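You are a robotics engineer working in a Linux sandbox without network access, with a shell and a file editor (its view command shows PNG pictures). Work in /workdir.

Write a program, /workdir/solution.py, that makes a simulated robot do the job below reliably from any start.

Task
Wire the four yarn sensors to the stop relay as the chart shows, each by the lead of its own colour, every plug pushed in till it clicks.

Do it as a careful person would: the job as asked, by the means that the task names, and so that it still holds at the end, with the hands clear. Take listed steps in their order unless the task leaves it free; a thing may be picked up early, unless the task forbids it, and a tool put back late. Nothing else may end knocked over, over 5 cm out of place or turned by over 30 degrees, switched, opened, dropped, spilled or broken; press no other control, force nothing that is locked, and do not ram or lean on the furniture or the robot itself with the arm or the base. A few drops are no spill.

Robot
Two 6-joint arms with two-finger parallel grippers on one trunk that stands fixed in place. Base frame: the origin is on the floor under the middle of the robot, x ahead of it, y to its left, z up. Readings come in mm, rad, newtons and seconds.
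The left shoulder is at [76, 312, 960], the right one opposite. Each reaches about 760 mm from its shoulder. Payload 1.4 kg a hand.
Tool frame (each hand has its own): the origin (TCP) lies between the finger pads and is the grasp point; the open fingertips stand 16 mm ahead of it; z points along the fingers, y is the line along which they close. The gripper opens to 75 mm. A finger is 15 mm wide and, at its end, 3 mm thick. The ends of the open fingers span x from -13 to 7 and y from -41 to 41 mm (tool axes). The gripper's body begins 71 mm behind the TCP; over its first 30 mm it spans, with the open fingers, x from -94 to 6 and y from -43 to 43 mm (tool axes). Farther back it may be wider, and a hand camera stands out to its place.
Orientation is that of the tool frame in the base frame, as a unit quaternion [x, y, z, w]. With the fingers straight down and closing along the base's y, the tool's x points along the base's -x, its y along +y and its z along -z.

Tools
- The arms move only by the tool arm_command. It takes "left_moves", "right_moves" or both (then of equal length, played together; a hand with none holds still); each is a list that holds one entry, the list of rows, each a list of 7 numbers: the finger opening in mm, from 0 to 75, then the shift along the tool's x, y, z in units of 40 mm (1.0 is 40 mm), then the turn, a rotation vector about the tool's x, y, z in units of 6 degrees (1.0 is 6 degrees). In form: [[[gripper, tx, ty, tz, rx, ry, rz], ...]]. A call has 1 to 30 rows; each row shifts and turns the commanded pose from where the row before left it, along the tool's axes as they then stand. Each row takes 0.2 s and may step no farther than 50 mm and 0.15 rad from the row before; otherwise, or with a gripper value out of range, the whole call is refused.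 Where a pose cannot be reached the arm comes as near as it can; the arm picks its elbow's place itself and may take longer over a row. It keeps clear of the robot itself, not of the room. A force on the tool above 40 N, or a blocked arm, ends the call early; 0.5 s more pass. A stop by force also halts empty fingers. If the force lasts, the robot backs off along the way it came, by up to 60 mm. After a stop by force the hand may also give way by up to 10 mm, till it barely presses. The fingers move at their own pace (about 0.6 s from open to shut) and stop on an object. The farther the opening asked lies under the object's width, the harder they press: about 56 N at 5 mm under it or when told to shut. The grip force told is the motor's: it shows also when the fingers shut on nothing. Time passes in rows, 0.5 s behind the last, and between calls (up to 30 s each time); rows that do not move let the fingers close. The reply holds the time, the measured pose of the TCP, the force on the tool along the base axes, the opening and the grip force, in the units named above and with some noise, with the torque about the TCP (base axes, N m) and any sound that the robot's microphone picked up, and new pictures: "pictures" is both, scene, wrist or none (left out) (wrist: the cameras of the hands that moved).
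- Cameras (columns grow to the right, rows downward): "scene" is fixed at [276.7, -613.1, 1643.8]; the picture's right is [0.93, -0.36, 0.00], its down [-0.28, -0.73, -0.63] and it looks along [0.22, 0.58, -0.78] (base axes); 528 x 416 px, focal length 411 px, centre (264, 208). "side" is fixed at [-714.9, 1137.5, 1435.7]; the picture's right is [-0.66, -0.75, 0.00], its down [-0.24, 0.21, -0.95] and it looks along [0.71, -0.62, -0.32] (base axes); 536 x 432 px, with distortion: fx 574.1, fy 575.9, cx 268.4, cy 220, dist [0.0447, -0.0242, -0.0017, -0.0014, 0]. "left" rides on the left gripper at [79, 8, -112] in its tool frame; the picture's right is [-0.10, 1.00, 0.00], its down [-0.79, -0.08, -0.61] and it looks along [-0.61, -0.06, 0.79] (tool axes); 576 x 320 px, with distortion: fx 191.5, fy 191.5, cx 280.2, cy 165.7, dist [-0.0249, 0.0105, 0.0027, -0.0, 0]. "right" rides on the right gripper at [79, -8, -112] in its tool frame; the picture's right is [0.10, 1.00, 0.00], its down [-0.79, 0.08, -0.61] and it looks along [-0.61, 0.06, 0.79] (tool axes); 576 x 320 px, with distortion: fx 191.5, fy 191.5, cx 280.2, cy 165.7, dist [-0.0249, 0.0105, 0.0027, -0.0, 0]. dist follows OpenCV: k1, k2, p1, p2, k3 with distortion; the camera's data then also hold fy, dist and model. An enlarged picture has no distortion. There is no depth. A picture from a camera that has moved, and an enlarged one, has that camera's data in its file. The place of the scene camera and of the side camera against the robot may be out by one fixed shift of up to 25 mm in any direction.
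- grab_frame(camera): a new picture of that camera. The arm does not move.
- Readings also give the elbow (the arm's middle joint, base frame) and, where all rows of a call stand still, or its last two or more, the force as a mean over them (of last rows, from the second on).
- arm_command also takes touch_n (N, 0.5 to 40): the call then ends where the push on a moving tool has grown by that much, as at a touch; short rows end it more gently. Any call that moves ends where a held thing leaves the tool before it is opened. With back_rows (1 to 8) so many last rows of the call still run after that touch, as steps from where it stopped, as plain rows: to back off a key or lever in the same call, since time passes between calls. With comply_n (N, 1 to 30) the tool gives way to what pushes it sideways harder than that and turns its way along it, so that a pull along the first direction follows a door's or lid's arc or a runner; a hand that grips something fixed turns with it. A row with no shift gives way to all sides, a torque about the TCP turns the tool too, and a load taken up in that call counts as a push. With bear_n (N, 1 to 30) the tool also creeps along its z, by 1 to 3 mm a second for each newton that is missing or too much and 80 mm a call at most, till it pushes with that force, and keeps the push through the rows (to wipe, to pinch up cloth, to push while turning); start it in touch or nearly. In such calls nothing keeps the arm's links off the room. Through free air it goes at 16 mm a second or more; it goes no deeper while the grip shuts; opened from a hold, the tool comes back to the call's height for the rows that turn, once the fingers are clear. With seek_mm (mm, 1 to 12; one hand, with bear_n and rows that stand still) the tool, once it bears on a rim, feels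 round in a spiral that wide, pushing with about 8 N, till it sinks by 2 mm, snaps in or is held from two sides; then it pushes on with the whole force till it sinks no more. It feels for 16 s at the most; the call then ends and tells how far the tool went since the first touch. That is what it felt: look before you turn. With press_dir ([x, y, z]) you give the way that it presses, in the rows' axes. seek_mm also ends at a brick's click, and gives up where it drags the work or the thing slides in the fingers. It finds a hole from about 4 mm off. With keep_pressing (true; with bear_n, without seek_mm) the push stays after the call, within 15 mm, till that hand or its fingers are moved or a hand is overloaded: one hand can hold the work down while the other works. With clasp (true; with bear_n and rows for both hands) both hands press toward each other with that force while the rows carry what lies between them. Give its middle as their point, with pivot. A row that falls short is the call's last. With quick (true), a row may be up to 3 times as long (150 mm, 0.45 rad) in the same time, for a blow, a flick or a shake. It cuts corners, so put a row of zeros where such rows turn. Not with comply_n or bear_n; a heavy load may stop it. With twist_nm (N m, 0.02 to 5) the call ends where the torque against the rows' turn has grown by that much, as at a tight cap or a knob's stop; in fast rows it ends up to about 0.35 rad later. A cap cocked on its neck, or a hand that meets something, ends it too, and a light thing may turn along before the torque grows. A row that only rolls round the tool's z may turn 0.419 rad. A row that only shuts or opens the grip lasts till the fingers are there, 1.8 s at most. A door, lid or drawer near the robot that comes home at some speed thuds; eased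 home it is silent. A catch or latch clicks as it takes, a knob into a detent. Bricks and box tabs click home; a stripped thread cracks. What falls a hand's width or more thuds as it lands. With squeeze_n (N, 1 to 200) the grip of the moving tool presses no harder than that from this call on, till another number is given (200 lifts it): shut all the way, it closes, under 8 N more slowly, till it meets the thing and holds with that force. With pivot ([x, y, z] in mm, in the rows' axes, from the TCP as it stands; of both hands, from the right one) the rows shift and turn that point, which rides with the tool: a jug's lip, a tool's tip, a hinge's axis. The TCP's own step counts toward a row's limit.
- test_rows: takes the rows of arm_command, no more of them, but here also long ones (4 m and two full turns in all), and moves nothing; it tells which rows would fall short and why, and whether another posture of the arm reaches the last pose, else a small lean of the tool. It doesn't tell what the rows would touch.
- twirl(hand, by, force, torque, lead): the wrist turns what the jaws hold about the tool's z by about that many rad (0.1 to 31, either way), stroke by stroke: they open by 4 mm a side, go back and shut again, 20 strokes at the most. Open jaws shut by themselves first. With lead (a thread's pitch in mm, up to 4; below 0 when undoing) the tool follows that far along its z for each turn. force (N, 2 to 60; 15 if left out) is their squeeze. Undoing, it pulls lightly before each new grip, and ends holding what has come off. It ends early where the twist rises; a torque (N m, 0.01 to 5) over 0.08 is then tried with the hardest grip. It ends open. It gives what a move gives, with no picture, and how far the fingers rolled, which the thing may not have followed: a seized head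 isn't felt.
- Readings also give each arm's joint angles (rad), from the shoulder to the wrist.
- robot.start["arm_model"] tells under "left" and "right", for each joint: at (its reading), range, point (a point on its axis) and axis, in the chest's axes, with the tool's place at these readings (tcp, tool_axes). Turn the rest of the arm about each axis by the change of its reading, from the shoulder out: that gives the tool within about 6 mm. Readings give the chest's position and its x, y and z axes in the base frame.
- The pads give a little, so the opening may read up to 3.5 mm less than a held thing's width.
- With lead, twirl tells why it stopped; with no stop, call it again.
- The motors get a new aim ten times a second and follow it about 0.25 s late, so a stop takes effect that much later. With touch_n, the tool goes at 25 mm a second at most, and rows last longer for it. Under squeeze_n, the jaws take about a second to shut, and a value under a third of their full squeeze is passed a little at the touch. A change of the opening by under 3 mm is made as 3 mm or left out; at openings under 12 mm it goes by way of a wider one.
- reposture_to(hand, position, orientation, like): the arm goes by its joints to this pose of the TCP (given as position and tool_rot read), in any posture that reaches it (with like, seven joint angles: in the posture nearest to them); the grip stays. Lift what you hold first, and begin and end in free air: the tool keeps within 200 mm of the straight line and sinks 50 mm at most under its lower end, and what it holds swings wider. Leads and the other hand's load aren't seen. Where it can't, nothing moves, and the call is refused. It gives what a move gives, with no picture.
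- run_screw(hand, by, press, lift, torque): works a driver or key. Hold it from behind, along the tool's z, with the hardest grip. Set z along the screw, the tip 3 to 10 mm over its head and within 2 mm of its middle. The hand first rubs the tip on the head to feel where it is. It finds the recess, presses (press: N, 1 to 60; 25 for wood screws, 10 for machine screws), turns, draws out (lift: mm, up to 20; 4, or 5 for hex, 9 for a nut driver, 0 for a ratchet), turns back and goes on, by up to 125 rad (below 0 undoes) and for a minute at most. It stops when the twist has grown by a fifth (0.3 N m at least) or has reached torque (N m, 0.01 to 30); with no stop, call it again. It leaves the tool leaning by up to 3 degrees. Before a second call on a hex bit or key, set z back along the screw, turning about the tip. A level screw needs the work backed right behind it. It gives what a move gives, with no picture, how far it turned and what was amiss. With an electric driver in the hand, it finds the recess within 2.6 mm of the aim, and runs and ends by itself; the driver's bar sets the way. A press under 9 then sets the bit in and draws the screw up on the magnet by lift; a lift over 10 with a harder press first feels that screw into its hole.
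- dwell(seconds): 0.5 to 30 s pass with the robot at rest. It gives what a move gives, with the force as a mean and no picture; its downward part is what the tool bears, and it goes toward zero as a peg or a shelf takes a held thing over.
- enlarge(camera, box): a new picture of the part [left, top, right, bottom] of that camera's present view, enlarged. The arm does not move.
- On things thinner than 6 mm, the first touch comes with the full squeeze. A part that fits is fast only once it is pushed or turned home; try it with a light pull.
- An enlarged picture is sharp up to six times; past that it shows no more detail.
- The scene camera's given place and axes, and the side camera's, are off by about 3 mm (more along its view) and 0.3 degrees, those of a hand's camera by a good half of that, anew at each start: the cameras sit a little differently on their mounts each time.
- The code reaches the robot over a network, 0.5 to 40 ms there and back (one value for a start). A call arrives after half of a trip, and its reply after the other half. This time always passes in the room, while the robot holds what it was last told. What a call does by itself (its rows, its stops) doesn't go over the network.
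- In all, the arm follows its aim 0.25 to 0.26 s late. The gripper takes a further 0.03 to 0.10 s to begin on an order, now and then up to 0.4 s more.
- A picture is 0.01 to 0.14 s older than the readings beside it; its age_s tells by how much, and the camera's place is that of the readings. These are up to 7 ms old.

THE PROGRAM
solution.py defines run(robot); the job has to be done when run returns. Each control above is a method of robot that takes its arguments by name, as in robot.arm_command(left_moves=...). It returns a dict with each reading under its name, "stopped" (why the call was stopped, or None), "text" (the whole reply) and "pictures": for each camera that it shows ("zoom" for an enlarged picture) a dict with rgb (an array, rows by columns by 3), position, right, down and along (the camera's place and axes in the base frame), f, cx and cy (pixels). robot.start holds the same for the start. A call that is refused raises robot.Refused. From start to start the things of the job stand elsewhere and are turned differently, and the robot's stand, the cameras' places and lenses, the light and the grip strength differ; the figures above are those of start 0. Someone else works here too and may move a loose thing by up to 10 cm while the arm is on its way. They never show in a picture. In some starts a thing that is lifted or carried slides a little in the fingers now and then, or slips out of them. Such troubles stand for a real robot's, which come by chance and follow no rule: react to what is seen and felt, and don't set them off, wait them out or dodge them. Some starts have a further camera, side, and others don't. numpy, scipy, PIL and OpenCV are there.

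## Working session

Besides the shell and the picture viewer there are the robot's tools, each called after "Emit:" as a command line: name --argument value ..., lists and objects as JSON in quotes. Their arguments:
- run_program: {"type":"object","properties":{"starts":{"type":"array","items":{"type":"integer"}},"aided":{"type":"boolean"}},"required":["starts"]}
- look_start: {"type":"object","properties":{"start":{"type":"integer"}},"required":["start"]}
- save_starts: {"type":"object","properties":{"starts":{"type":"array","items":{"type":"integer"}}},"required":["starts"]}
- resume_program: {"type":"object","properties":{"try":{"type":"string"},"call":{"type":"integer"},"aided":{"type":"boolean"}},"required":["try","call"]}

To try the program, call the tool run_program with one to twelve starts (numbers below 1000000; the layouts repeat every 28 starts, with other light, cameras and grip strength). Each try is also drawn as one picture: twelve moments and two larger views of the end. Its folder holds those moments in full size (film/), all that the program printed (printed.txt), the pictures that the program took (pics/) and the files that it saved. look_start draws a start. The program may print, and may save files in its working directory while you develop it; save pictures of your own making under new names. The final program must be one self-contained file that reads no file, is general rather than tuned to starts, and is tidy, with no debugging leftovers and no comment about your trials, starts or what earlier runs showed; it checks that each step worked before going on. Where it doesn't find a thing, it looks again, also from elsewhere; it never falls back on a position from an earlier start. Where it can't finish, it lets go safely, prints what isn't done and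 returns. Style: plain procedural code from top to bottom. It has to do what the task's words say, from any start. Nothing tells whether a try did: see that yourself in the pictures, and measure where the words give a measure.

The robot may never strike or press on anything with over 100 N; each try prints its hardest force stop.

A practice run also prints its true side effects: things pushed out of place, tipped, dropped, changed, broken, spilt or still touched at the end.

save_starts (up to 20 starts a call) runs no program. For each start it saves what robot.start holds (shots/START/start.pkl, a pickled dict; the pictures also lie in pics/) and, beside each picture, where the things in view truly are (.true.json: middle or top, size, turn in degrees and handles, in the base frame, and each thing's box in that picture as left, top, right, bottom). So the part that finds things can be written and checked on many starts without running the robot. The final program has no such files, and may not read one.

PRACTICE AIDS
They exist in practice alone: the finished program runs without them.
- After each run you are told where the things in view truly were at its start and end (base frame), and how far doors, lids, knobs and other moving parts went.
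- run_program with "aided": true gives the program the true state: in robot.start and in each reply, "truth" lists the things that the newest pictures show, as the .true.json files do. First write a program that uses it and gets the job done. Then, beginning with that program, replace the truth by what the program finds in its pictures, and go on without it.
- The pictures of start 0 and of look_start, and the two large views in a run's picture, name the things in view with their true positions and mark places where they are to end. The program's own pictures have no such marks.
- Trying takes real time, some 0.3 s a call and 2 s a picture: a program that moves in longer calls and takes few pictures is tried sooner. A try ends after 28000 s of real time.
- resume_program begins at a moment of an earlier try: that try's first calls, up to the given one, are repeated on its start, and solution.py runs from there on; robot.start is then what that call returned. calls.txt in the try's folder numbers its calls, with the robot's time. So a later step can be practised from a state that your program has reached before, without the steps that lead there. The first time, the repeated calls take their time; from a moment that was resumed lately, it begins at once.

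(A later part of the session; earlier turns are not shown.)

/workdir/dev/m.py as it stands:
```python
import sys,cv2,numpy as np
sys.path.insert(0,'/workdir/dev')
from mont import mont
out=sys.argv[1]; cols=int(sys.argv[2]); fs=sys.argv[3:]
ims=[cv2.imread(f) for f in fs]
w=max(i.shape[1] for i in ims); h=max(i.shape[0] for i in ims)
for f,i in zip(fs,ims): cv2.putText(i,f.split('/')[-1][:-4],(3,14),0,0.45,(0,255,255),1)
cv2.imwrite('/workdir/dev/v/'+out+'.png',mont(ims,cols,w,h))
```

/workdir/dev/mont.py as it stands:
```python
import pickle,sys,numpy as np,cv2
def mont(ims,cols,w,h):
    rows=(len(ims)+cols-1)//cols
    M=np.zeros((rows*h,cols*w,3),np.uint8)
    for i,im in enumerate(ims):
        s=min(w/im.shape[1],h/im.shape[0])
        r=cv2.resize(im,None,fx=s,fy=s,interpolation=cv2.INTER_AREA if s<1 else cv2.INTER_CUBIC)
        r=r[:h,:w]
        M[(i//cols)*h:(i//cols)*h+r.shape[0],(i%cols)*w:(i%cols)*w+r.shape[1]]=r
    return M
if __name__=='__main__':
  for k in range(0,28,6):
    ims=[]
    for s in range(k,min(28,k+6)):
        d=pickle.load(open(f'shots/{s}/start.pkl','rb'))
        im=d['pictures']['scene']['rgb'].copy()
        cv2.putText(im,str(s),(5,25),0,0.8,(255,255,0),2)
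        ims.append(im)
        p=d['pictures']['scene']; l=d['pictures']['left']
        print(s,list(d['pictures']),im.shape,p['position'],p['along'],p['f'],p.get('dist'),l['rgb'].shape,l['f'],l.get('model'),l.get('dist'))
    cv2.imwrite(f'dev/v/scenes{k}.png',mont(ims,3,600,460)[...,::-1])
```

Emit:
run_program --starts '[1]'

```text
start 1: the program ran to its end; ended at 39 s after 53 calls; force stops 0; side effects: none; picture: runs/004_start1/film.png
truly, at the start (base frame, mm): red lead middle [492.0, 422.0, 742.0]; red plug middle [627.0, 442.0, 746.0], turned -91.0 degrees; red plug middle [626.0, 396.0, 746.0], turned -91.0 degrees; yellow lead middle [468.0, 230.0, 742.0]; yellow plug middle [575.0, 312.0, 746.0], turned -56.0 degrees; yellow plug middle [601.0, 274.0, 746.0], turned -56.0 degrees; green lead middle [600.0, -426.0, 745.0]; green plug middle [715.0, -356.0, 746.0], turned -69.0 degrees; green plug middle [732.0, -399.0, 746.0], turned -69.0 degrees; blue lead middle [521.0, -422.0, 742.0]; blue plug middle [658.0, -421.0, 746.0], turned -99.0 degrees; blue plug middle [651.0, -466.0, 746.0], turned -99.0 degrees
truly, at the end (base frame, mm): red lead middle [492.0, 422.0, 742.0]; red plug middle [627.0, 442.0, 746.0], turned -91.0 degrees; red plug middle [626.0, 396.0, 746.0], turned -91.0 degrees; yellow lead middle [468.0, 230.0, 742.0]; yellow plug middle [575.0, 312.0, 746.0], turned -56.0 degrees; yellow plug middle [601.0, 274.0, 746.0], turned -56.0 degrees; green lead middle [600.0, -426.0, 745.0]; green plug middle [715.0, -356.0, 746.0], turned -69.0 degrees; green plug middle [732.0, -399.0, 746.0], turned -69.0 degrees; blue lead middle [521.0, -422.0, 742.0]; blue plug middle [658.0, -421.0, 746.0],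 turned -99.0 degrees; blue plug middle [651.0, -466.0, 746.0], turned -99.0 degrees; wiring chart middle [786.0, -97.0, 873.0], turned -73.0 degrees
.4, -0.6] 74.9 None clock 20.7 real 0.5
cmd [380. 200. 905.] err [-1.2 -0.8 -2.5] [0.  0.2 0. ] [-1.5, 0.7, -0.5] 74.9 None clock 21.4 real 0.5
cmd [380. 200. 906.] err [-1.3 -1.4 -2.1] [0.  0.2 0. ] [-1.6, 1.4, -2.2] 74.9 None clock 22.1 real 0.5
cmd [380. 200. 907.] err [-0.8 -0.2 -2.5] [-0.   0.2  0.1] [-0.6, -0.6, -0.3] 74.9 None clock 22.8 real 0.4
cmd [380. 200. 908.] err [-0.3 -0.2 -2.6] [-0.   0.2  0.1] [-0.2, -0.4, -1.0] 74.9 None clock 23.6 real 0.6
cmd [380. 200. 907.] err [-0.3 -0.2 -1.8] [-0.   0.2  0.1] [0.5, -0.7, -0.2] 74.9 None clock 24.3 real 0.5
cmd [380. 200. 906.] err [-0.3 -0.2 -0.8] [-0.1  0.2  0.2] [0.8, -1.0, 0.2] 74.9 None clock 25.0 real 0.5
cmd [380. 200. 905.] err [-0.7 -0.1 -0.4] [-0.1  0.1  0.2] [0.6, -0.5, 0.6] 74.9 None clock 25.7 real 0.5
cmd [380. 200. 904.] err [-0.8 -0.5  0.4] [-0.   0.1  0.1] [1.1, -1.0, 0.6] 74.9 None clock 26.5 real 0.5
cmd [380. 200. 903.] err [-0.2 -0.7  1.1] [-0.1 -0.   0.1] [0.6, -0.3, -0.1] 74.9 None clock 27.2 real 0.5
cmd [380. 200. 902.] err [ 0.2 -1.5  2. ] [-0.1 -0.1  0.1] [-1.5, 0.7, -0.4] 74.9 None clock 27.9 real 0.5
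cmd [380. 200. 901.] err [-0.1 -0.4  2. ] [-0.  -0.1  0.1] [-0.1, 0.4, 0.4] 74.9 None clock 28.6 real 0.6
cmd [380. 200. 900.] err [ 0.3 -0.9  2.6] [-0.1 -0.3  0.1] [-0.3, -0.2, 0.7] 74.9 None clock 29.4 real 0.5
cmd [380. 200. 899.] err [ 1.  -0.9  3. ] [-0.1 -0.3  0.1] [0.6, 0.5, 0.3] 74.9 None clock 30.1 real 0.5
cmd [380. 200. 898.] err [ 0.6 -0.4  3. ] [-0.2 -0.3  0.2] [0.0, -0.2, 0.3] 74.9 None clock 30.8 real 0.5
cmd [380. 200. 897.] err [ 0.9 -1.   2.8] [-0.1 -0.3  0.1] [-1.1, 0.3, 0.6] 74.9 None clock 31.5 real 0.5
cmd [380. 200. 896.] err [ 0.3 -0.5  1.7] [-0.1 -0.2  0.1] [0.6, -1.0, 0.7] 74.9 None clock 32.3 real 0.5
cmd [380. 200. 895.] err [-0.4 -0.7  1.4] [-0.1 -0.2  0.1] [1.5, -0.5, 1.1] 74.9 None clock 33.0 real 0.5
cmd [380. 200. 894.] err [-0.1 -0.3  2. ] [-0.1 -0.2  0.1] [0.0, -0.3, 0.2] 74.9 None clock 33.7 real 0.6
cmd [380. 200. 893.] err [ 0.6 -0.3  2.4] [-0.2 -0.3  0.2] [0.9, 0.1, 0.5] 74.9 None clock 34.4 real 0.5
cmd [380. 100. 850.] err [-1.1 -0.2  1.8] [ 0.   0.1 -0.1] [-2.4, 1.8, -0.4] 74.9 None clock 35.8 real 1.5
cmd [380.  30. 800.] err [-1.4 -0.8  0.1] [ 0.1  0.2 -0.1] [-0.8, 0.3, 0.7] 74.9 None clock 36.9 real 1.3
0.39305877685546875
cmd [380.  30. 800.] err [ 1.2 -2.7  0.7] [-0.2 -0.3 -0.1] [0.0, -0.1, 0.1] 13.0 None clock 38.0 real 0.6
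cmd [380.  30. 800.] err [ 1.2 -2.7  0.7] [-0.2 -0.3 -0.1] [0.5, 0.2, 0.9] 13.0 None clock 38.8 real 1.0
```

```bash
cd /workdir; head -50 runs/004_start1/printed.txt; ls runs/004_start1/pics; python3 dev/m.py a 3 $(ls runs/004_start1/pics/*.png | grep -v 000_ | grep -e left -e zoom)
```

```text
/workdir/runs/004_start1
cmd [380. 200. 900.] err [-0.2  0.2  1.5] [-0.  -0.2 -0.4] [-1.2, 1.6, 0.0] 74.9 None clock 2.6 real 2.1
clock: 2.6
left_position: [379.8, 200.2, 901.5]
left_tool_rot: [0.003, 0.965, -0.001, 0.26]
left_wrist_force: [-1.2, 1.6, 0.0]
left_torque: [0.02, 0.07, -0.03]
left_grip_width: 74.9
left_grip_force: 0.1
left_joint angles: [0.347, 0.005, 0.0, 2.18, 0.456, 1.74, 0.297]
left_elbow: [80.0, 293.0, 1224.0]
right_position: [245.6, -482.3, 990.8]
right_tool_rot: [0.002, 1.0, -0.008, 0.0]
right_wrist_force: [0.0, 0.2, 0.5]
right_torque: [0.01, 0.01, -0.01]
right_grip_width: 74.9
right_grip_force: 0.0
right_joint angles: [-0.665, 0.072, 0.0, 1.709, 1.353, 1.583, -0.661]
right_elbow: [89.9, -323.9, 1223.0]
left joints allow a turn about the tool's z of: [2.443, -1.745]
chest position: [0.1, 0.0, 960.1]
chest axes: [[1.0, 0.0, 0.0], [0.0, 1.0, 0.0], [0.0, 0.0, 1.0]]
cmd [380. 200. 900.] err [-0.2  0.4  1.2] [-0.2 -0.3 -0.1] [1.2, 0.3, -1.1] 74.9 None clock 3.3 real 0.4
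cmd [380. 200. 900.] err [-0.3  0.2  1. ] [-0.2 -0.1 -0.2] [-1.2, -0.4, 0.1] 74.9 None clock 4.0 real 0.4
cmd [380. 201. 900.] err [-0.1 -0.3  1. ] [-0.2 -0.1 -0.1] [-0.2, 0.6, 0.8] 74.9 None clock 4.7 real 0.4
cmd [380. 202. 900.] err [-0.4 -0.7  0.5] [-0.1 -0.1 -0. ] [0.9, 0.2, 1.2] 74.9 None clock 5.5 real 0.4
cmd [380. 203. 900.] err [-0.2 -1.   0.6] [-0.  -0.   0.1] [0.3, -1.0, -0.7] 74.9 None clock 6.2 real 0.4
cmd [380. 204. 900.] err [-0.2 -1.1  0.6] [-0.1 -0.   0.2] [-0.3, -0.8, 0.3] 74.9 None clock 6.9 real 0.4
cmd [380. 205. 900.] err [ 0.7 -1.2  0.5] [-0.1 -0.1  0.2] [-0.4, -0.7, 0.7] 74.9 None clock 7.6 real 0.4
cmd [380. 206. 900.] err [ 0.  -1.3 -0.3] [ 0.1 -0.   0.3] [-0.3, -0.7, 0.4] 74.9 None clock 8.4 real 0.5
cmd [380. 207. 900.] err [-0.5 -0.6 -0.9] [0.2 0.1 0.3] [1.3, -0.9, -0.5] 74.9 None clock 9.1 real 0.4
cmd [380. 208. 900.] err [-0.2 -0.3 -0.9] [0.2 0.1 0.3] [-0.2, -1.2, -0.2] 74.9 None clock 9.8 real 0.4
cmd [380. 207. 900.] err [-0.2  0.5 -1. ] [0.2 0.1 0.2] [0.6, -0.3, 0.6] 74.9 None clock 10.5 real 0.4
cmd [380. 206. 900.] err [-0.3  0.8 -1.1] [0.2 0.1 0.2] [-0.2, -0.5, 0.2] 74.9 None clock 11.3 real 0.4
cmd [380. 205. 900.] err [-0.5  0.8 -1. ] [0.2 0.1 0.1] [-1.4, 0.6, -0.7] 74.9 None clock 12.0 real 0.4
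cmd [380. 204. 900.] err [-0.7  0.3 -1. ] [ 0.1  0.1 -0.1] [-1.0, 0.8, 0.4] 74.9 None clock 12.7 real 0.4
cmd [380. 203. 900.] err [-0.7  1.3 -1. ] [ 0.1  0.1 -0.1] [-0.2, 0.4, 0.5] 74.9 None clock 13.4 real 0.5
cmd [380. 202. 900.] err [-1.1  1.5 -0.8] [ 0.1  0.1 -0.1] [0.8, 0.4, -1.0] 74.9 None clock 14.2 real 0.4
cmd [380. 201. 900.] err [-1.2  1.8 -0.9] [ 0.   0.1 -0.1] [-0.9, 0.6, -1.1] 74.9 None clock 14.9 real 0.4
cmd [380. 200. 900.] err [-1.4  1.8 -0.8] [ 0.   0.1 -0.1] [-1.3, 1.0, -0.1] 74.9 None clock 15.6 real 0.4
cmd [380. 199. 900.] err [-1.4  1.7 -1.3] [ 0.   0.1 -0.1] [-1.2, 1.1, 0.1] 74.9 None clock 16.3 real 0.5
cmd [380. 198. 900.] err [-1.6  1.5 -1.1] [0.  0.1 0. ] [-1.0, 1.0, -0.8] 74.9 None clock 17.1 real 0.4
cmd [380. 197. 900.] err [-0.6  0.6 -0.7] [-0.1 -0.  -0. ] [-1.2, -0.4, -0.8] 74.9 None clock 17.8 real 0.4
cmd [380. 200. 901.] err [-0.7 -0.3 -1.9] [-0.1  0.1  0.1] [-1.2, -0.7, -1.2] 74.9 None clock 18.5 real 0.6
cmd [380. 200. 902.] err [-1.3 -0.1 -2.3] [-0.   0.2  0.1] [1.8, -0.7, -0.6] 74.9 None clock 19.2 real 0.4
cmd [380. 200. 903.] err [-1.1 -0.1 -2.7] [-0.   0.2  0.1] [-0.1, -0.1, -1.1] 74.9 None clock 19.9 real 0.4
cmd [380. 200. 904.] err [-0.3 -1.  -2. ] [-0.   0.1  0.1] [-1.0, 0.4, -0.6] 74.9 None clock 20.7 real 0.5
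cmd [380. 200. 905.] err [-1.2 -0.8 -2.5] [0.  0.2 0. ] [-1.5, 0.7, -0.5] 74.9 None clock 21.4 real 0.5
cmd [380. 200. 906.] err [-1.3 -1.4 -2.1] [0.  0.2 0. ] [-1.6, 1.4, -2.2] 74.9 None clock 22.1 real 0.5
cmd [380. 200. 907.] err [-0.8 -0.2 -2.5] [-0.   0.2  0.1] [-0.6, -0.6, -0.3] 74.9 None clock 22.8 real 0.4
000_left.json
000_left.png
000_right.json
000_right.png
000_scene.json
000_scene.png
000_side.json
000_side.png
001_left.json
001_left.png
001_scene.json
001_scene.png
052_left.json
052_left.png
052_scene.json
052_scene.png
053_left.json
053_left.png
053_scene.json
053_scene.png
054_zoom.json
054_zoom.png
056_left.json
056_left.png
056_scene.json
056_scene.png
057_zoom.json
057_zoom.png
058_zoom.json
058_zoom.png
059_zoom.json
059_zoom.png
```

View /workdir/dev/v/a.png

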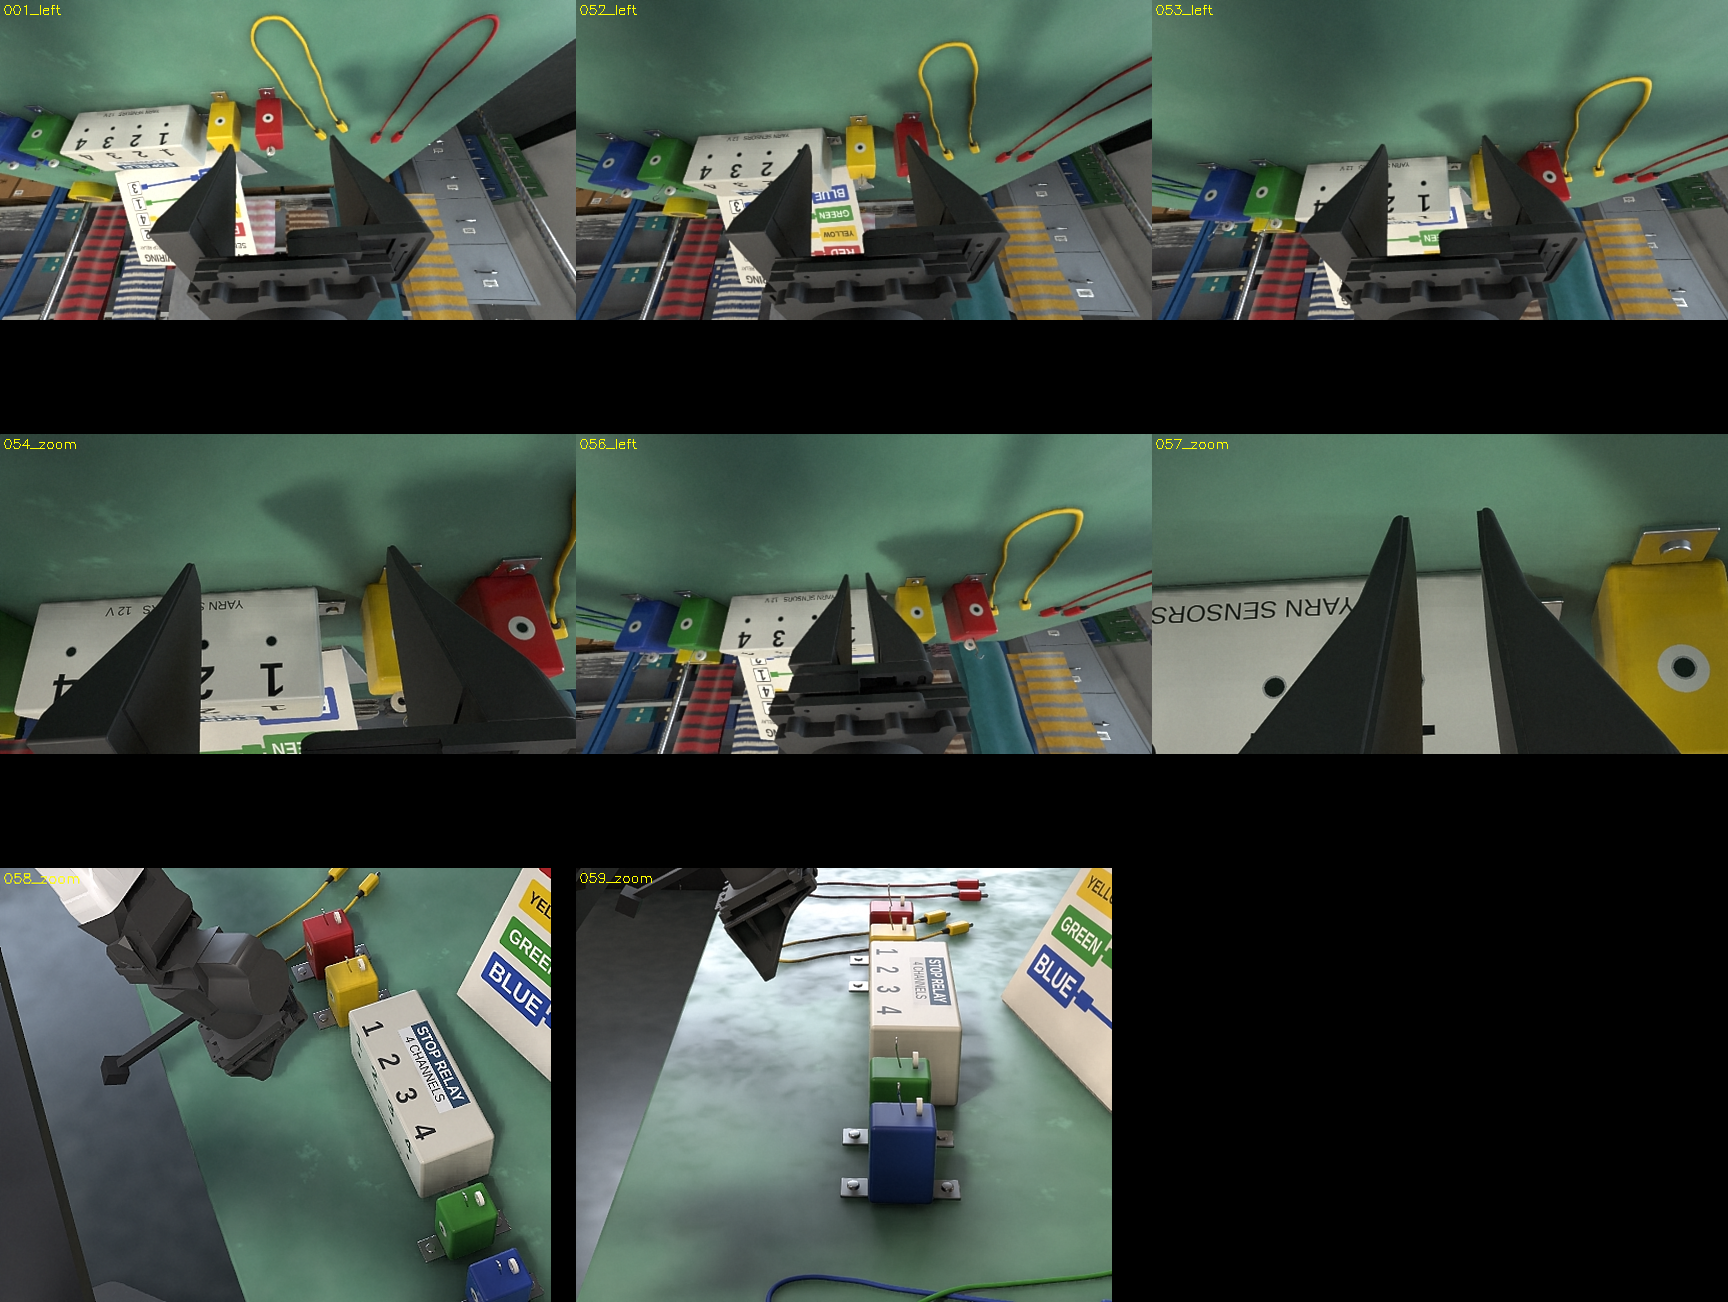

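```bash
cd /workdir; cat > dev/err0.py <<'EOF'
import json,glob,pickle,numpy as np,cv2
def proj(c,P):
    R=np.array([c['right'],c['down'],c['along']]); X=(np.array(P,float)-c['position'])@R.T
    K=np.array([[c['f'],0,c['cx']],[0,c.get('fy',c['f']),c['cy']],[0,0,1]])
    return cv2.projectPoints(X.reshape(-1,1,3),np.zeros(3),np.zeros(3),K,np.array(c.get('dist',np.zeros(5)),float))[0].reshape(-1,2)
for s in range(28):
    d=pickle.load(open(f'shots/{s}/start.pkl','rb')); o=f'{s}'
    for cam in ('left','right','scene'):
        E=[]
        for t in json.load(open(f'shots/{s}/pics/000_{cam}.true.json'))['things']:
            if 'plug' in t['name'] and 'box' in t:
                b=t['box']; E.append(np.array([b[0]+b[2],b[1]+b[3]])/2-proj(d['pictures'][cam],t['centre'])[0])
        if E: o+=f' {cam} {len(E)} {np.round(np.mean(E,0),1)} sd {np.round(np.std(E,0),1)}'
    print(o)
EOF
python3 dev/err0.py
```

```text
0 left 6 [-9.   3.1] sd [4.6 1. ] right 5 [-6.6 -0. ] sd [2.8 2.9] scene 6 [ 2.8 -5.5] sd [1.2 0.4]
1 left 7 [-1.3 -8.5] sd [1.2 5.3] right 6 [-9.3 -1.5] sd [6.2 2.8] scene 8 [ 1.6 -6.8] sd [1.6 0.4]
2 left 5 [-24.7 -19. ] sd [9.3 7.9] right 2 [ 1.6 -1.4] sd [2.  0.2] scene 8 [ 1.  -4.8] sd [0.5 0.4]
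3 left 8 [15.1  0.9] sd [8.2 2.5] right 5 [-1.9 12.7] sd [1.3 2.6] scene 8 [-0.5 -8.6] sd [0.5 1.6]
4 left 5 [11.5 -4.5] sd [8.1 3.7] right 5 [ 4.4 -6.1] sd [2.5 5.6] scene 7 [-4.  -6.8] sd [0.6 0.2]
5 left 8 [17.3 -2.2] sd [10.6  0.8] right 6 [10.7 -2.1] sd [6.  2.8] scene 8 [-0.4 -2. ] sd [0.7 0.5]
6 left 7 [-14.5 -17.9] sd [4.8 7.2] right 6 [-9.5  6. ] sd [4.8 5. ] scene 8 [ 4.5 -2.3] sd [1.6 1.1]
7 left 6 [-5.1 -9. ] sd [1.1 2.7] right 4 [-10.   -2.6] sd [6.  1.8] scene 8 [ 0.5 -4. ] sd [0.7 0.5]
8 left 5 [-8.9 -1.4] sd [4.  0.3] right 3 [7.7 5.9] sd [0.8 1.8] scene 7 [-1.3 -1.5] sd [0.9 0.4]
9 left 5 [ 3.7 -5.8] sd [2.7 1.3] right 4 [ 8.8 -3.3] sd [3.5 1.5] scene 8 [ 2.9 -7.3] sd [0.7 0.2]
10 left 2 [-0.   4.1] sd [0.3 0.3] right 7 [ 1.1 -4. ] sd [1.1 0.7] scene 6 [ 1.  -5.8] sd [0.2 1.2]
11 left 7 [-6.4 -9.6] sd [2.1 1.1] right 5 [ -2.6 -14.8] sd [2.8 7.1] scene 8 [-2.4 -6.4] sd [0.5 0.4]
12 left 8 [ 7.3 -7.6] sd [3.7 2.8] right 4 [ 10.  -12.2] sd [1.8 2.3] scene 8 [-4.3 -4.7] sd [2.  0.3]
13 left 6 [ 9.5 -7.2] sd [2.1 1.8] right 4 [-13.7   0. ] sd [8.3 1.7] scene 8 [ 0.8 -1.4] sd [0.2 0.7]
14 left 5 [ -2.7 -11.8] sd [1.  5.4] right 7 [-11.7   4.7] sd [4.4 2.5] scene 8 [-1.  -0.7] sd [1.3 2. ]
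15 left 8 [10.1  9.6] sd [2.4 0.8] right 5 [ 4.4 -4.3] sd [2.5 1.4] scene 8 [ 0.6 -2.4] sd [1.1 0.3]
16 left 3 [-0.6  5.1] sd [0.5 0.6] right 8 [-8.9  5.7] sd [4.  4.2] scene 8 [-4.6 -1. ] sd [0.7 1.2]
17 left 6 [10.1 -4.2] sd [7.9 0.5] right 6 [-9.5  6.4] sd [4.  3.7] scene 8 [ 2.1 -3.7] sd [0.3 0.8]
18 left 7 [ 1.6 -5.9] sd [2.1 0.7] right 7 [-6.8 -3.7] sd [3.9 1. ] scene 7 [-1.6 -0.2] sd [0.4 0.9]
19 left 5 [-0.1  0. ] sd [0.8 1.5] right 8 [-7.6 -7.1] sd [4.6 2.3] scene 8 [-1.6 -3.1] sd [0.2 0.3]
20 left 6 [21.4  6.6] sd [8.5 2.9] right 6 [ 16.9 -13.2] sd [7.7 5.8] scene 8 [ 0.6 -2.8] sd [0.2 0.4]
21 left 7 [12.6  3.5] sd [5.8 2.9] right 6 [-9.   5.1] sd [3.1 1.6] scene 8 [-1.5 -1.8] sd [1.5 0.8]
22 left 3 [8.6 2.4] sd [0.8 0.3] right 6 [-15.4  -0.2] sd [6.  3.5] scene 6 [-4.6 -5.2] sd [0.9 0.7]
23 left 7 [13.3 -4.1] sd [6.  0.6] right 5 [-10.2   0.8] sd [5.1 0.5] scene 6 [ 0.5 -2.8] sd [0.8 0.6]
24 left 5 [ 5.6 -0.7] sd [2.6 1.4] right 6 [-15.8   5.9] sd [8.3 5.1] scene 8 [ 1.4 -0.6] sd [0.6 0.7]
25 left 2 [-59.7   8. ] sd [2.3 0.9] right 5 [-1.9 -1.1] sd [0.6 0.2] scene 8 [ 0.8 -1.4] sd [1.5 0.6]
26 left 8 [5.7 1.9] sd [2.2 0.6] right 8 [-0.8 -8.4] sd [2.1 4.5] scene 8 [-1. -4.] sd [0.6 0.5]
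27 left 5 [4.1 8.9] sd [0.6 2.6] right 3 [-9.6 -4.1] sd [3.8 1.3] scene 8 [-2.3 -7.1] sd [0.8 1. ]
```

```bash
cd /workdir; cat > dev/rec.py <<'EOF'
import pickle, time, copy
class Rec:
    """Development wrapper: logs every call and reply."""
    def __init__(s,robot):
        s._r=robot; s.start=robot.start; s.Refused=robot.Refused; s.n=0
        s.f=open('log.pkl','wb'); s._dump(0,'start',{},robot.start)
    def _dump(s,n,name,kw,r):
        r=dict(r); r['pictures']={c:{k:v for k,v in p.items() if k!='rgb'} for c,p in (r.get('pictures') or {}).items()}
        pickle.dump((n,name,kw,r),s.f); s.f.flush()
    def __getattr__(s,name):
        fn=getattr(s._r,name)
        def call(**kw):
            s.n+=1
            r=fn(**kw); s._dump(s.n,name,kw,r); s.last=r
            return r
        return call
def load(d):
    out=[]
    with open(d+'/log.pkl','rb') as f:
        while True:
            try: out.append(pickle.load(f))
            except EOFError: return out
EOF
cat > solution.py <<'EOF'
import numpy as np, pickle, time, os, sys
sys.path.insert(0,'/workdir/dev')
from rec import Rec
from scipy.spatial.transform import Rotation as Rot
def tool(yaw,tilt):
    return (Rot.from_euler('z',yaw,degrees=True)*Rot.from_euler('y',180-tilt,degrees=True))
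def run(robot):
    robot=Rec(robot)
    s=robot.start
    for h,sg in (('left',1),('right',-1)):
        C=[np.array(s[h+'_position']),Rot.from_quat(s[h+'_tool_rot'])]
        def go(p,R,g=75,step=35,**kw):
            p=np.array(p,float)
            rv=(C[1].inv()*R).as_rotvec()
            n=int(max(1,np.ceil(np.linalg.norm(p-C[0])/step),np.ceil(np.linalg.norm(rv)/0.13)))
            rows=[];Rk=C[1]
            for i in range(n):
                rows.append([g,*(Rk.inv().apply((p-C[0])/n)/40),*(np.degrees(rv/n)/6)])
                Rk=Rk*Rot.from_rotvec(rv/n)
            rows+=[[g,0,0,0,0,0,0]]*2
            r=robot.arm_command(**{h+'_moves':[[list(map(float,x)) for x in rows]]},**kw)
            C[0]=p;C[1]=R
            print('cmd',p,'err',np.round(np.array(r[h+'_position'])-p,1),r['stopped'])
            return r
        for x,y,z,yaw,tilt in ((330,300,930,0,0),(330,150,930,0,0),(400,100,930,0,15),(430,100,900,0,30),(430,200,880,0,30),(430,0,880,0,30),(430,-60,880,0,30),(430,0,880,0,30),(430,100,860,0,30),(430,100,900,0,30),(350,100,860,20,30),(400,250,880,-40,30),(520,350,900,-40,15),(500,300,900,-80,15),(350,450,900,-40,15),(330,150,930,0,0),(245,480,990,0,0)):
            go([x,sg*y,z],tool(sg*yaw,tilt),pictures='wrist')
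            robot.enlarge(camera=h,box=[0,30,288,190])
            robot.enlarge(camera=h,box=[288,30,576,190])
    for x in range(0,528,132):
        for y in range(0,416,104):
            robot.enlarge(camera='scene',box=[x,y,x+132,y+104])
EOF
```

```text
(no output)
```

Emit:
run_program --starts '[14,21,20]'

```text
start 14: the program ran to its end; ended at 66 s after 118 calls; force stops 0; side effects: none; picture: runs/005_start14/film.png
truly, at the start (base frame, mm): red lead middle [568.0, 403.0, 743.0]; red plug middle [708.0, 432.0, 746.0], turned -83.0 degrees; red plug middle [696.0, 392.0, 746.0], turned -89.0 degrees; yellow lead middle [615.0, 328.0, 742.0]; yellow plug middle [748.0, 298.0, 746.0], turned -110.0 degrees; yellow plug middle [732.0, 255.0, 746.0], turned -113.0 degrees; green lead middle [404.0, -304.0, 742.0]; green plug middle [537.0, -274.0, 746.0], turned -87.0 degrees; green plug middle [540.0, -320.0, 746.0], turned -87.0 degrees; blue lead middle [636.0, -342.0, 742.0]; blue plug middle [760.0, -284.0, 746.0], turned -74.0 degrees; blue plug middle [772.0, -328.0, 746.0], turned -74.0 degrees
truly, at the end (base frame, mm): red lead middle [568.0, 403.0, 743.0]; red plug middle [708.0, 432.0, 746.0], turned -83.0 degrees; red plug middle [696.0, 392.0, 746.0], turned -89.0 degrees; yellow lead middle [615.0, 328.0, 742.0]; yellow plug middle [748.0, 298.0, 746.0], turned -110.0 degrees; yellow plug middle [732.0, 255.0, 746.0], turned -113.0 degrees; green lead middle [404.0, -304.0, 742.0]; green plug middle [537.0, -274.0, 746.0], turned -87.0 degrees; green plug middle [540.0, -320.0, 746.0], turned -87.0 degrees; blue lead middle [636.0, -342.0, 742.0]; blue plug middle [760.0, -284.0, 746.0], turned -74.0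 degrees; blue plug middle [772.0, -328.0, 746.0], turned -74.0 degrees
cmd [330. 300. 930.] err [-1.6  0.1  1.3] None
cmd [330. 150. 930.] err [0.6 0.  0.5] None
cmd [400. 100. 930.] err [-1.1  0.3 -0.8] None
cmd [430. 100. 900.] err [-1.2  0.1 -2.5] None
cmd [430. 200. 880.] err [ 0.8  0.2 -2.3] None
cmd [430.   0. 880.] err [ 0.  -0.5  2.3] None
cmd [430. -60. 880.] err [-1.1 -0.3  2.1] None
cmd [430.   0. 880.] err [ 0.5 -0.9 -1.5] None
cmd [430. 100. 860.] err [ 1.  -0.5 -2.4] None
cmd [430. 100. 900.] err [-0.5  0.7 -4.2] None
cmd [350. 100. 860.] err [ 0.9 -0.6 -1.7] None
cmd [400. 250. 880.] err [-0.2  0.3 -0.7] None
cmd [520. 350. 900.] err [-0.3 -2.7  1.9] None
cmd [500. 300. 900.] err [ 0.8  2.  -2.4] None
cmd [350. 450. 900.] err [ 0.2 -1.6  1.3] None
cmd [330. 150. 930.] err [-2.6 -1.4  0.3] None
cmd [245. 480. 990.] err [-1.  -1.  -2.1] None
cmd [ 330. -300.  930.] err [-2.9 -1.7 -0.7] None
cmd [ 330. -150.  930.] err [0.  0.8 2.4] None
cmd [ 400. -100.  930.] err [-1.7 -0.8  1.8] None
cmd [ 430. -100.  900.] err [ 0.2 -1.  -0.7] None
cmd [ 430. -200.  880.] err [1.3 0.5 0.2] None
cmd [430.   0. 880.] err [ 0.1 -1.4  2.6] None
cmd [430.  60. 880.] err [ 0.  -0.8  3.6] None
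cmd [430.   0. 880.] err [ 1.4 -0.3 -1.9] None
cmd [ 430. -100.  860.] err [-1.1 -1.5 -2.5] None
cmd [ 430. -100.  900.] err [-0.5 -1.7 -4.1] None
cmd [ 350. -100.  860.] err [-0.2  2.   0.7] None
cmd [ 400. -250.  880.] err [-0.5 -0.4 -0.3] None
cmd [ 520. -350.  900.] err [1.5 1.  2.3] None
cmd [ 500. -300.  900.] err [-1.  -1.9 -3.1] None
cmd [ 350. -450.  900.] err [ 2.9  0.4 -0.4] None
cmd [ 330. -150.  930.] err [1.7 0.1 0. ] None
cmd [ 245. -480.  990.] err [-0.7 -1.9 -1.9] None

start 21: the program ran to its end; ended at 67 s after 118 calls; force stops 0; side effects: none; picture: runs/005_start21/film.png
truly, at the start (base frame, mm): red lead middle [439.0, 389.0, 742.0]; red plug middle [572.0, 417.0, 746.0], turned -87.0 degrees; red plug middle [574.0, 370.0, 746.0], turned -84.0 degrees; yellow lead middle [515.0, 360.0, 743.0]; yellow plug middle [634.0, 408.0, 746.0], turned -85.0 degrees; yellow plug middle [659.0, 367.0, 746.0], turned -80.0 degrees; green lead middle [660.0, -160.0, 742.0]; green plug middle [784.0, -220.0, 746.0], turned -126.0 degrees; green plug middle [757.0, -257.0, 746.0], turned -126.0 degrees; blue lead middle [552.0, -474.0, 742.0]; blue plug middle [647.0, -375.0, 746.0], turned -53.0 degrees; blue plug middle [674.0, -412.0, 746.0], turned -53.0 degrees
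truly, at the end (base frame, mm): red lead middle [439.0, 389.0, 742.0]; red plug middle [572.0, 417.0, 746.0], turned -87.0 degrees; red plug middle [574.0, 370.0, 746.0], turned -84.0 degrees; yellow lead middle [515.0, 360.0, 743.0]; yellow plug middle [634.0, 408.0, 746.0], turned -85.0 degrees; yellow plug middle [659.0, 367.0, 746.0], turned -80.0 degrees; green lead middle [660.0, -160.0, 742.0]; green plug middle [784.0, -220.0, 746.0], turned -126.0 degrees; green plug middle [757.0, -257.0, 746.0], turned -126.0 degrees; blue lead middle [552.0, -474.0, 742.0]; blue plug middle [647.0, -375.0, 746.0], turned -53.0 degrees; blue plug middle [674.0, -412.0, 746.0], turned -53.0 degrees
cmd [330. 300. 930.] err [-2.  -2.   2.5] None
cmd [330. 150. 930.] err [-1.6  0.5  1.6] None
cmd [400. 100. 930.] err [-0.2  1.2 -0.7] None
cmd [430. 100. 900.] err [ 0.   0.2 -1.8] None
cmd [430. 200. 880.] err [ 1.2 -0.4 -2.7] None
cmd [430.   0. 880.] err [-0.5 -0.1 -0.2] None
cmd [430. -60. 880.] err [-1.3  0.1  1.4] None
cmd [430.   0. 880.] err [ 1.8 -1.5  1. ] None
cmd [430. 100. 860.] err [ 1.7  0.2 -0.6] None
cmd [430. 100. 900.] err [-0.7  0.5 -3.5] None
cmd [350. 100. 860.] err [ 0.3  0.  -1.6] None
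cmd [400. 250. 880.] err [-0.2  0.  -1.1] None
cmd [520. 350. 900.] err [-0.9 -3.1  3.1] None
cmd [500. 300. 900.] err [ 0.9  1.5 -2.1] None
cmd [350. 450. 900.] err [ 0.8  0.4 -3.4] None
cmd [330. 150. 930.] err [-3.7 -1.1  1.7] None
cmd [245. 480. 990.] err [-2.3  1.4 -1.8] None
cmd [ 330. -300.  930.] err [ 0.4  0.7 -0.4] None
cmd [ 330. -150.  930.] err [ 1.3 -0.2  0.5] None
cmd [ 400. -100.  930.] err [ 0.8 -0.9  0.3] None
cmd [ 430. -100.  900.] err [-0.8 -0.7 -2. ] None
cmd [ 430. -200.  880.] err [ 0.1 -0.4 -2.2] None
cmd [430.   0. 880.] err [ 0.   3.5 -0.3] None
cmd [430.  60. 880.] err [-2.5 -1.3  1.7] None
cmd [430.   0. 880.] err [-0.2  1.5 -0.6] None
cmd [ 430. -100.  860.] err [-1.9  0.  -1. ] None
cmd [ 430. -100.  900.] err [-2.3 -0.1 -1.1] None
cmd [ 350. -100.  860.] err [ 0.4 -0.4  1.8] None
cmd [ 400. -250.  880.] err [-0.1 -0.7 -1.3] None
cmd [ 520. -350.  900.] err [-2.7  3.3 -0.1] None
cmd [ 500. -300.  900.] err [-0.2 -0.8 -3.4] None
cmd [ 350. -450.  900.] err [-0.3 -0.4 -4.3] None
cmd [ 330. -150.  930.] err [ 0.2 -3.6  1.8] None
cmd [ 245. -480.  990.] err [-2.5 -2.  -2.4] None

start 20: the program ran to its end; ended at 66 s after 118 calls; force stops 0; side effects: none; picture: runs/005_start20/film.png
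truly, at the start (base frame, mm): red lead middle [617.0, 521.0, 742.0]; red plug middle [754.0, 500.0, 746.0], turned -107.0 degrees; red plug middle [736.0, 458.0, 746.0], turned -115.0 degrees; yellow lead middle [606.0, 454.0, 743.0]; yellow plug middle [727.0, 388.0, 746.0], turned -129.0 degrees; yellow plug middle [698.0, 352.0, 746.0], turned -130.0 degrees; green lead middle [561.0, -270.0, 742.0]; green plug middle [675.0, -194.0, 746.0], turned -66.0 degrees; green plug middle [694.0, -236.0, 746.0], turned -66.0 degrees; blue lead middle [385.0, -399.0, 742.0]; blue plug middle [511.0, -345.0, 746.0], turned -77.0 degrees; blue plug middle [521.0, -390.0, 746.0], turned -77.0 degrees
truly, at the end (base frame, mm): red lead middle [617.0, 521.0, 742.0]; red plug middle [754.0, 500.0, 746.0], turned -107.0 degrees; red plug middle [736.0, 458.0, 746.0], turned -115.0 degrees; yellow lead middle [606.0, 454.0, 743.0]; yellow plug middle [727.0, 388.0, 746.0], turned -129.0 degrees; yellow plug middle [698.0, 352.0, 746.0], turned -130.0 degrees; green lead middle [561.0, -270.0, 742.0]; green plug middle [675.0, -194.0, 746.0], turned -66.0 degrees; green plug middle [694.0, -236.0, 746.0], turned -66.0 degrees; blue lead middle [385.0, -399.0, 742.0]; blue plug middle [511.0, -345.0, 746.0], turned -77.0 degrees; blue plug middle [521.0, -390.0, 746.0], turned -77.0 degrees
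cmd [330. 300. 930.] err [-1.5 -2.  -1.5] None
cmd [330. 150. 930.] err [-0.9 -1.3  1.4] None
cmd [400. 100. 930.] err [-1.4  0.3 -0.1] None
cmd [430. 100. 900.] err [ 0.1 -0.3 -1.4] None
cmd [430. 200. 880.] err [-0.3  0.7 -2. ] None
cmd [430.   0. 880.] err [-2.1 -0.2  0.8] None
cmd [430. -60. 880.] err [-0.3 -0.3  2.4] None
cmd [430.   0. 880.] err [-0.4  1.  -0.6] None
cmd [430. 100. 860.] err [-0.9 -0.1 -2.4] None
cmd [430. 100. 900.] err [-2.3 -0.3 -4.9] None
cmd [350. 100. 860.] err [ 1.7 -0.4 -0.7] None
cmd [400. 250. 880.] err [ 0.3 -0.5  0.5] None
cmd [520. 350. 900.] err [-0.9 -1.6  0.6] None
cmd [500. 300. 900.] err [ 1.2  1.7 -2.5] None
cmd [350. 450. 900.] err [ 1.1 -1.3 -1.5] None
cmd [330. 150. 930.] err [-0.3 -0.8 -0.6] None
cmd [245. 480. 990.] err [-1.   0.4 -0.1] None
cmd [ 330. -300.  930.] err [ 0.4 -0.9  0. ] None
cmd [ 330. -150.  930.] err [-1.1  1.  -0.1] None
cmd [ 400. -100.  930.] err [0.7 0.4 0.7] None
cmd [ 430. -100.  900.] err [ 0.   0.9 -0.9] None
cmd [ 430. -200.  880.] err [-0.7  0.4  1. ] None
cmd [430.   0. 880.] err [ 0.5 -1.4  0.6] None
cmd [430.  60. 880.] err [ 0.9 -1.6  1.8] None
cmd [430.   0. 880.] err [ 0.7 -1.8  0.1] None
cmd [ 430. -100.  860.] err [ 1.1 -1.2 -0.9] None
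cmd [ 430. -100.  900.] err [ 0.2 -2.1 -1.8] None
cmd [ 350. -100.  860.] err [ 2.6  0.4 -1.2] None
cmd [ 400. -250.  880.] err [-0.6  0.5 -0.5] None
cmd [ 520. -350.  900.] err [1.8 2.3 2.4] None
cmd [ 500. -300.  900.] err [ 1.4 -1.  -2. ] None
cmd [ 350. -450.  900.] err [ 1.4  2.2 -0.1] None
cmd [ 330. -150.  930.] err [-0.2 -0.7  0.9] None
cmd [ 245. -480.  990.] err [-1.1 -1.9 -0.3] None
```

```bash
cd /workdir; cd runs/005_start21/pics; python3 /workdir/dev/m.py a 3 001_left.png 002_zoom.png 003_zoom.png 004_left.png 005_zoom.png 006_zoom.png 010_left.png 011_zoom.png 012_zoom.png 016_left.png 017_zoom.png 018_zoom.png
```

```text
[ WARN:0@0.048] global loadsave.cpp:275 findDecoder imread_('010_left.png'): can't open/read file: check file path/integrity
[ WARN:0@0.048] global loadsave.cpp:275 findDecoder imread_('011_zoom.png'): can't open/read file: check file path/integrity
[ WARN:0@0.054] global loadsave.cpp:275 findDecoder imread_('016_left.png'): can't open/read file: check file path/integrity
[ WARN:0@0.054] global loadsave.cpp:275 findDecoder imread_('017_zoom.png'): can't open/read file: check file path/integrity
[ WARN:0@0.054] global loadsave.cpp:275 findDecoder imread_('018_zoom.png'): can't open/read file: check file path/integrity
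Traceback (most recent call last):
  File "/workdir/dev/m.py", line 6, in <module>
    w=max(i.shape[1] for i in ims); h=max(i.shape[0] for i in ims)
  File "/workdir/dev/m.py", line 6, in <genexpr>
    w=max(i.shape[1] for i in ims); h=max(i.shape[0] for i in ims)
          ^^^^^^^
AttributeError: 'NoneType' object has no attribute 'shape'
```

View /workdir/dev/v/a.png

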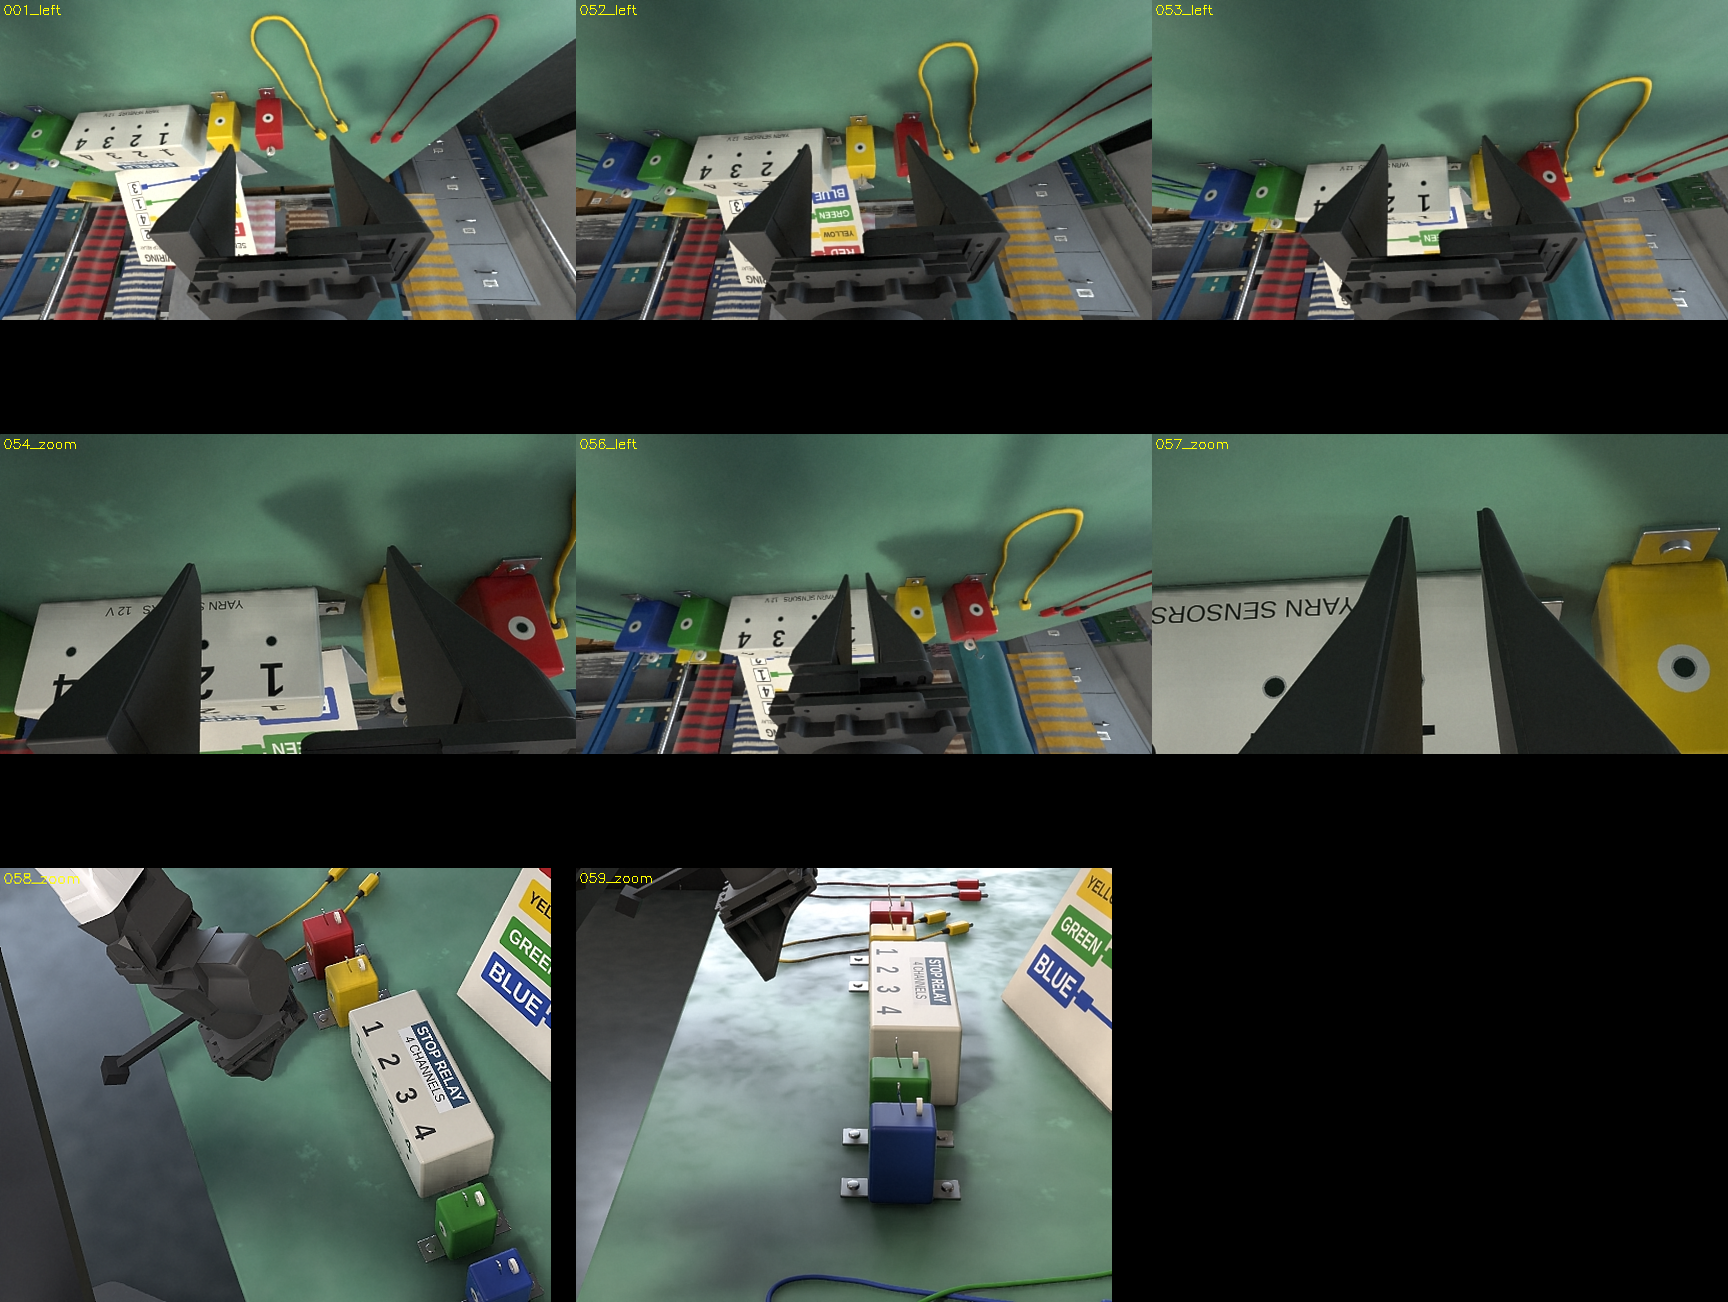

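```bash
cd /workdir; ls runs/005_start21/pics/*.png | wc -l; cat > dev/rec.py <<'EOF'
import pickle, time, copy, cv2, numpy as np
class Rec:
    """Development wrapper: logs every call and reply."""
    def __init__(s,robot):
        s._r=robot; s.start=robot.start; s.Refused=robot.Refused; s.n=0
        s.f=open('log.pkl','wb'); s._dump(0,'start',{},robot.start)
    def _dump(s,n,name,kw,r):
        r=dict(r); r['pictures']={c:{k:(v if k!='rgb' else cv2.imencode('.png',v,[cv2.IMWRITE_PNG_COMPRESSION,1])[1]) for k,v in p.items()} for c,p in (r.get('pictures') or {}).items()}
        pickle.dump((n,name,kw,r),s.f); s.f.flush()
    def __getattr__(s,name):
        fn=getattr(s._r,name)
        def call(**kw):
            s.n+=1
            r=fn(**kw); s._dump(s.n,name,kw,r); s.last=r
            return r
        return call
def load(d,dec=True):
    out=[]
    with open(d+'/log.pkl','rb') as f:
        while True:
            try: e=pickle.load(f)
            except (EOFError,pickle.UnpicklingError): return out
            if dec: decode(e[3])
            out.append(e)
def decode(r):
    for p in r['pictures'].values():
        if p['rgb'].ndim<3: p['rgb']=cv2.imdecode(p['rgb'],1)
    return r
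EOF
sed -i "/print('cmd'/d" solution.py; rm -rf runs/005*
```

```text
122
```

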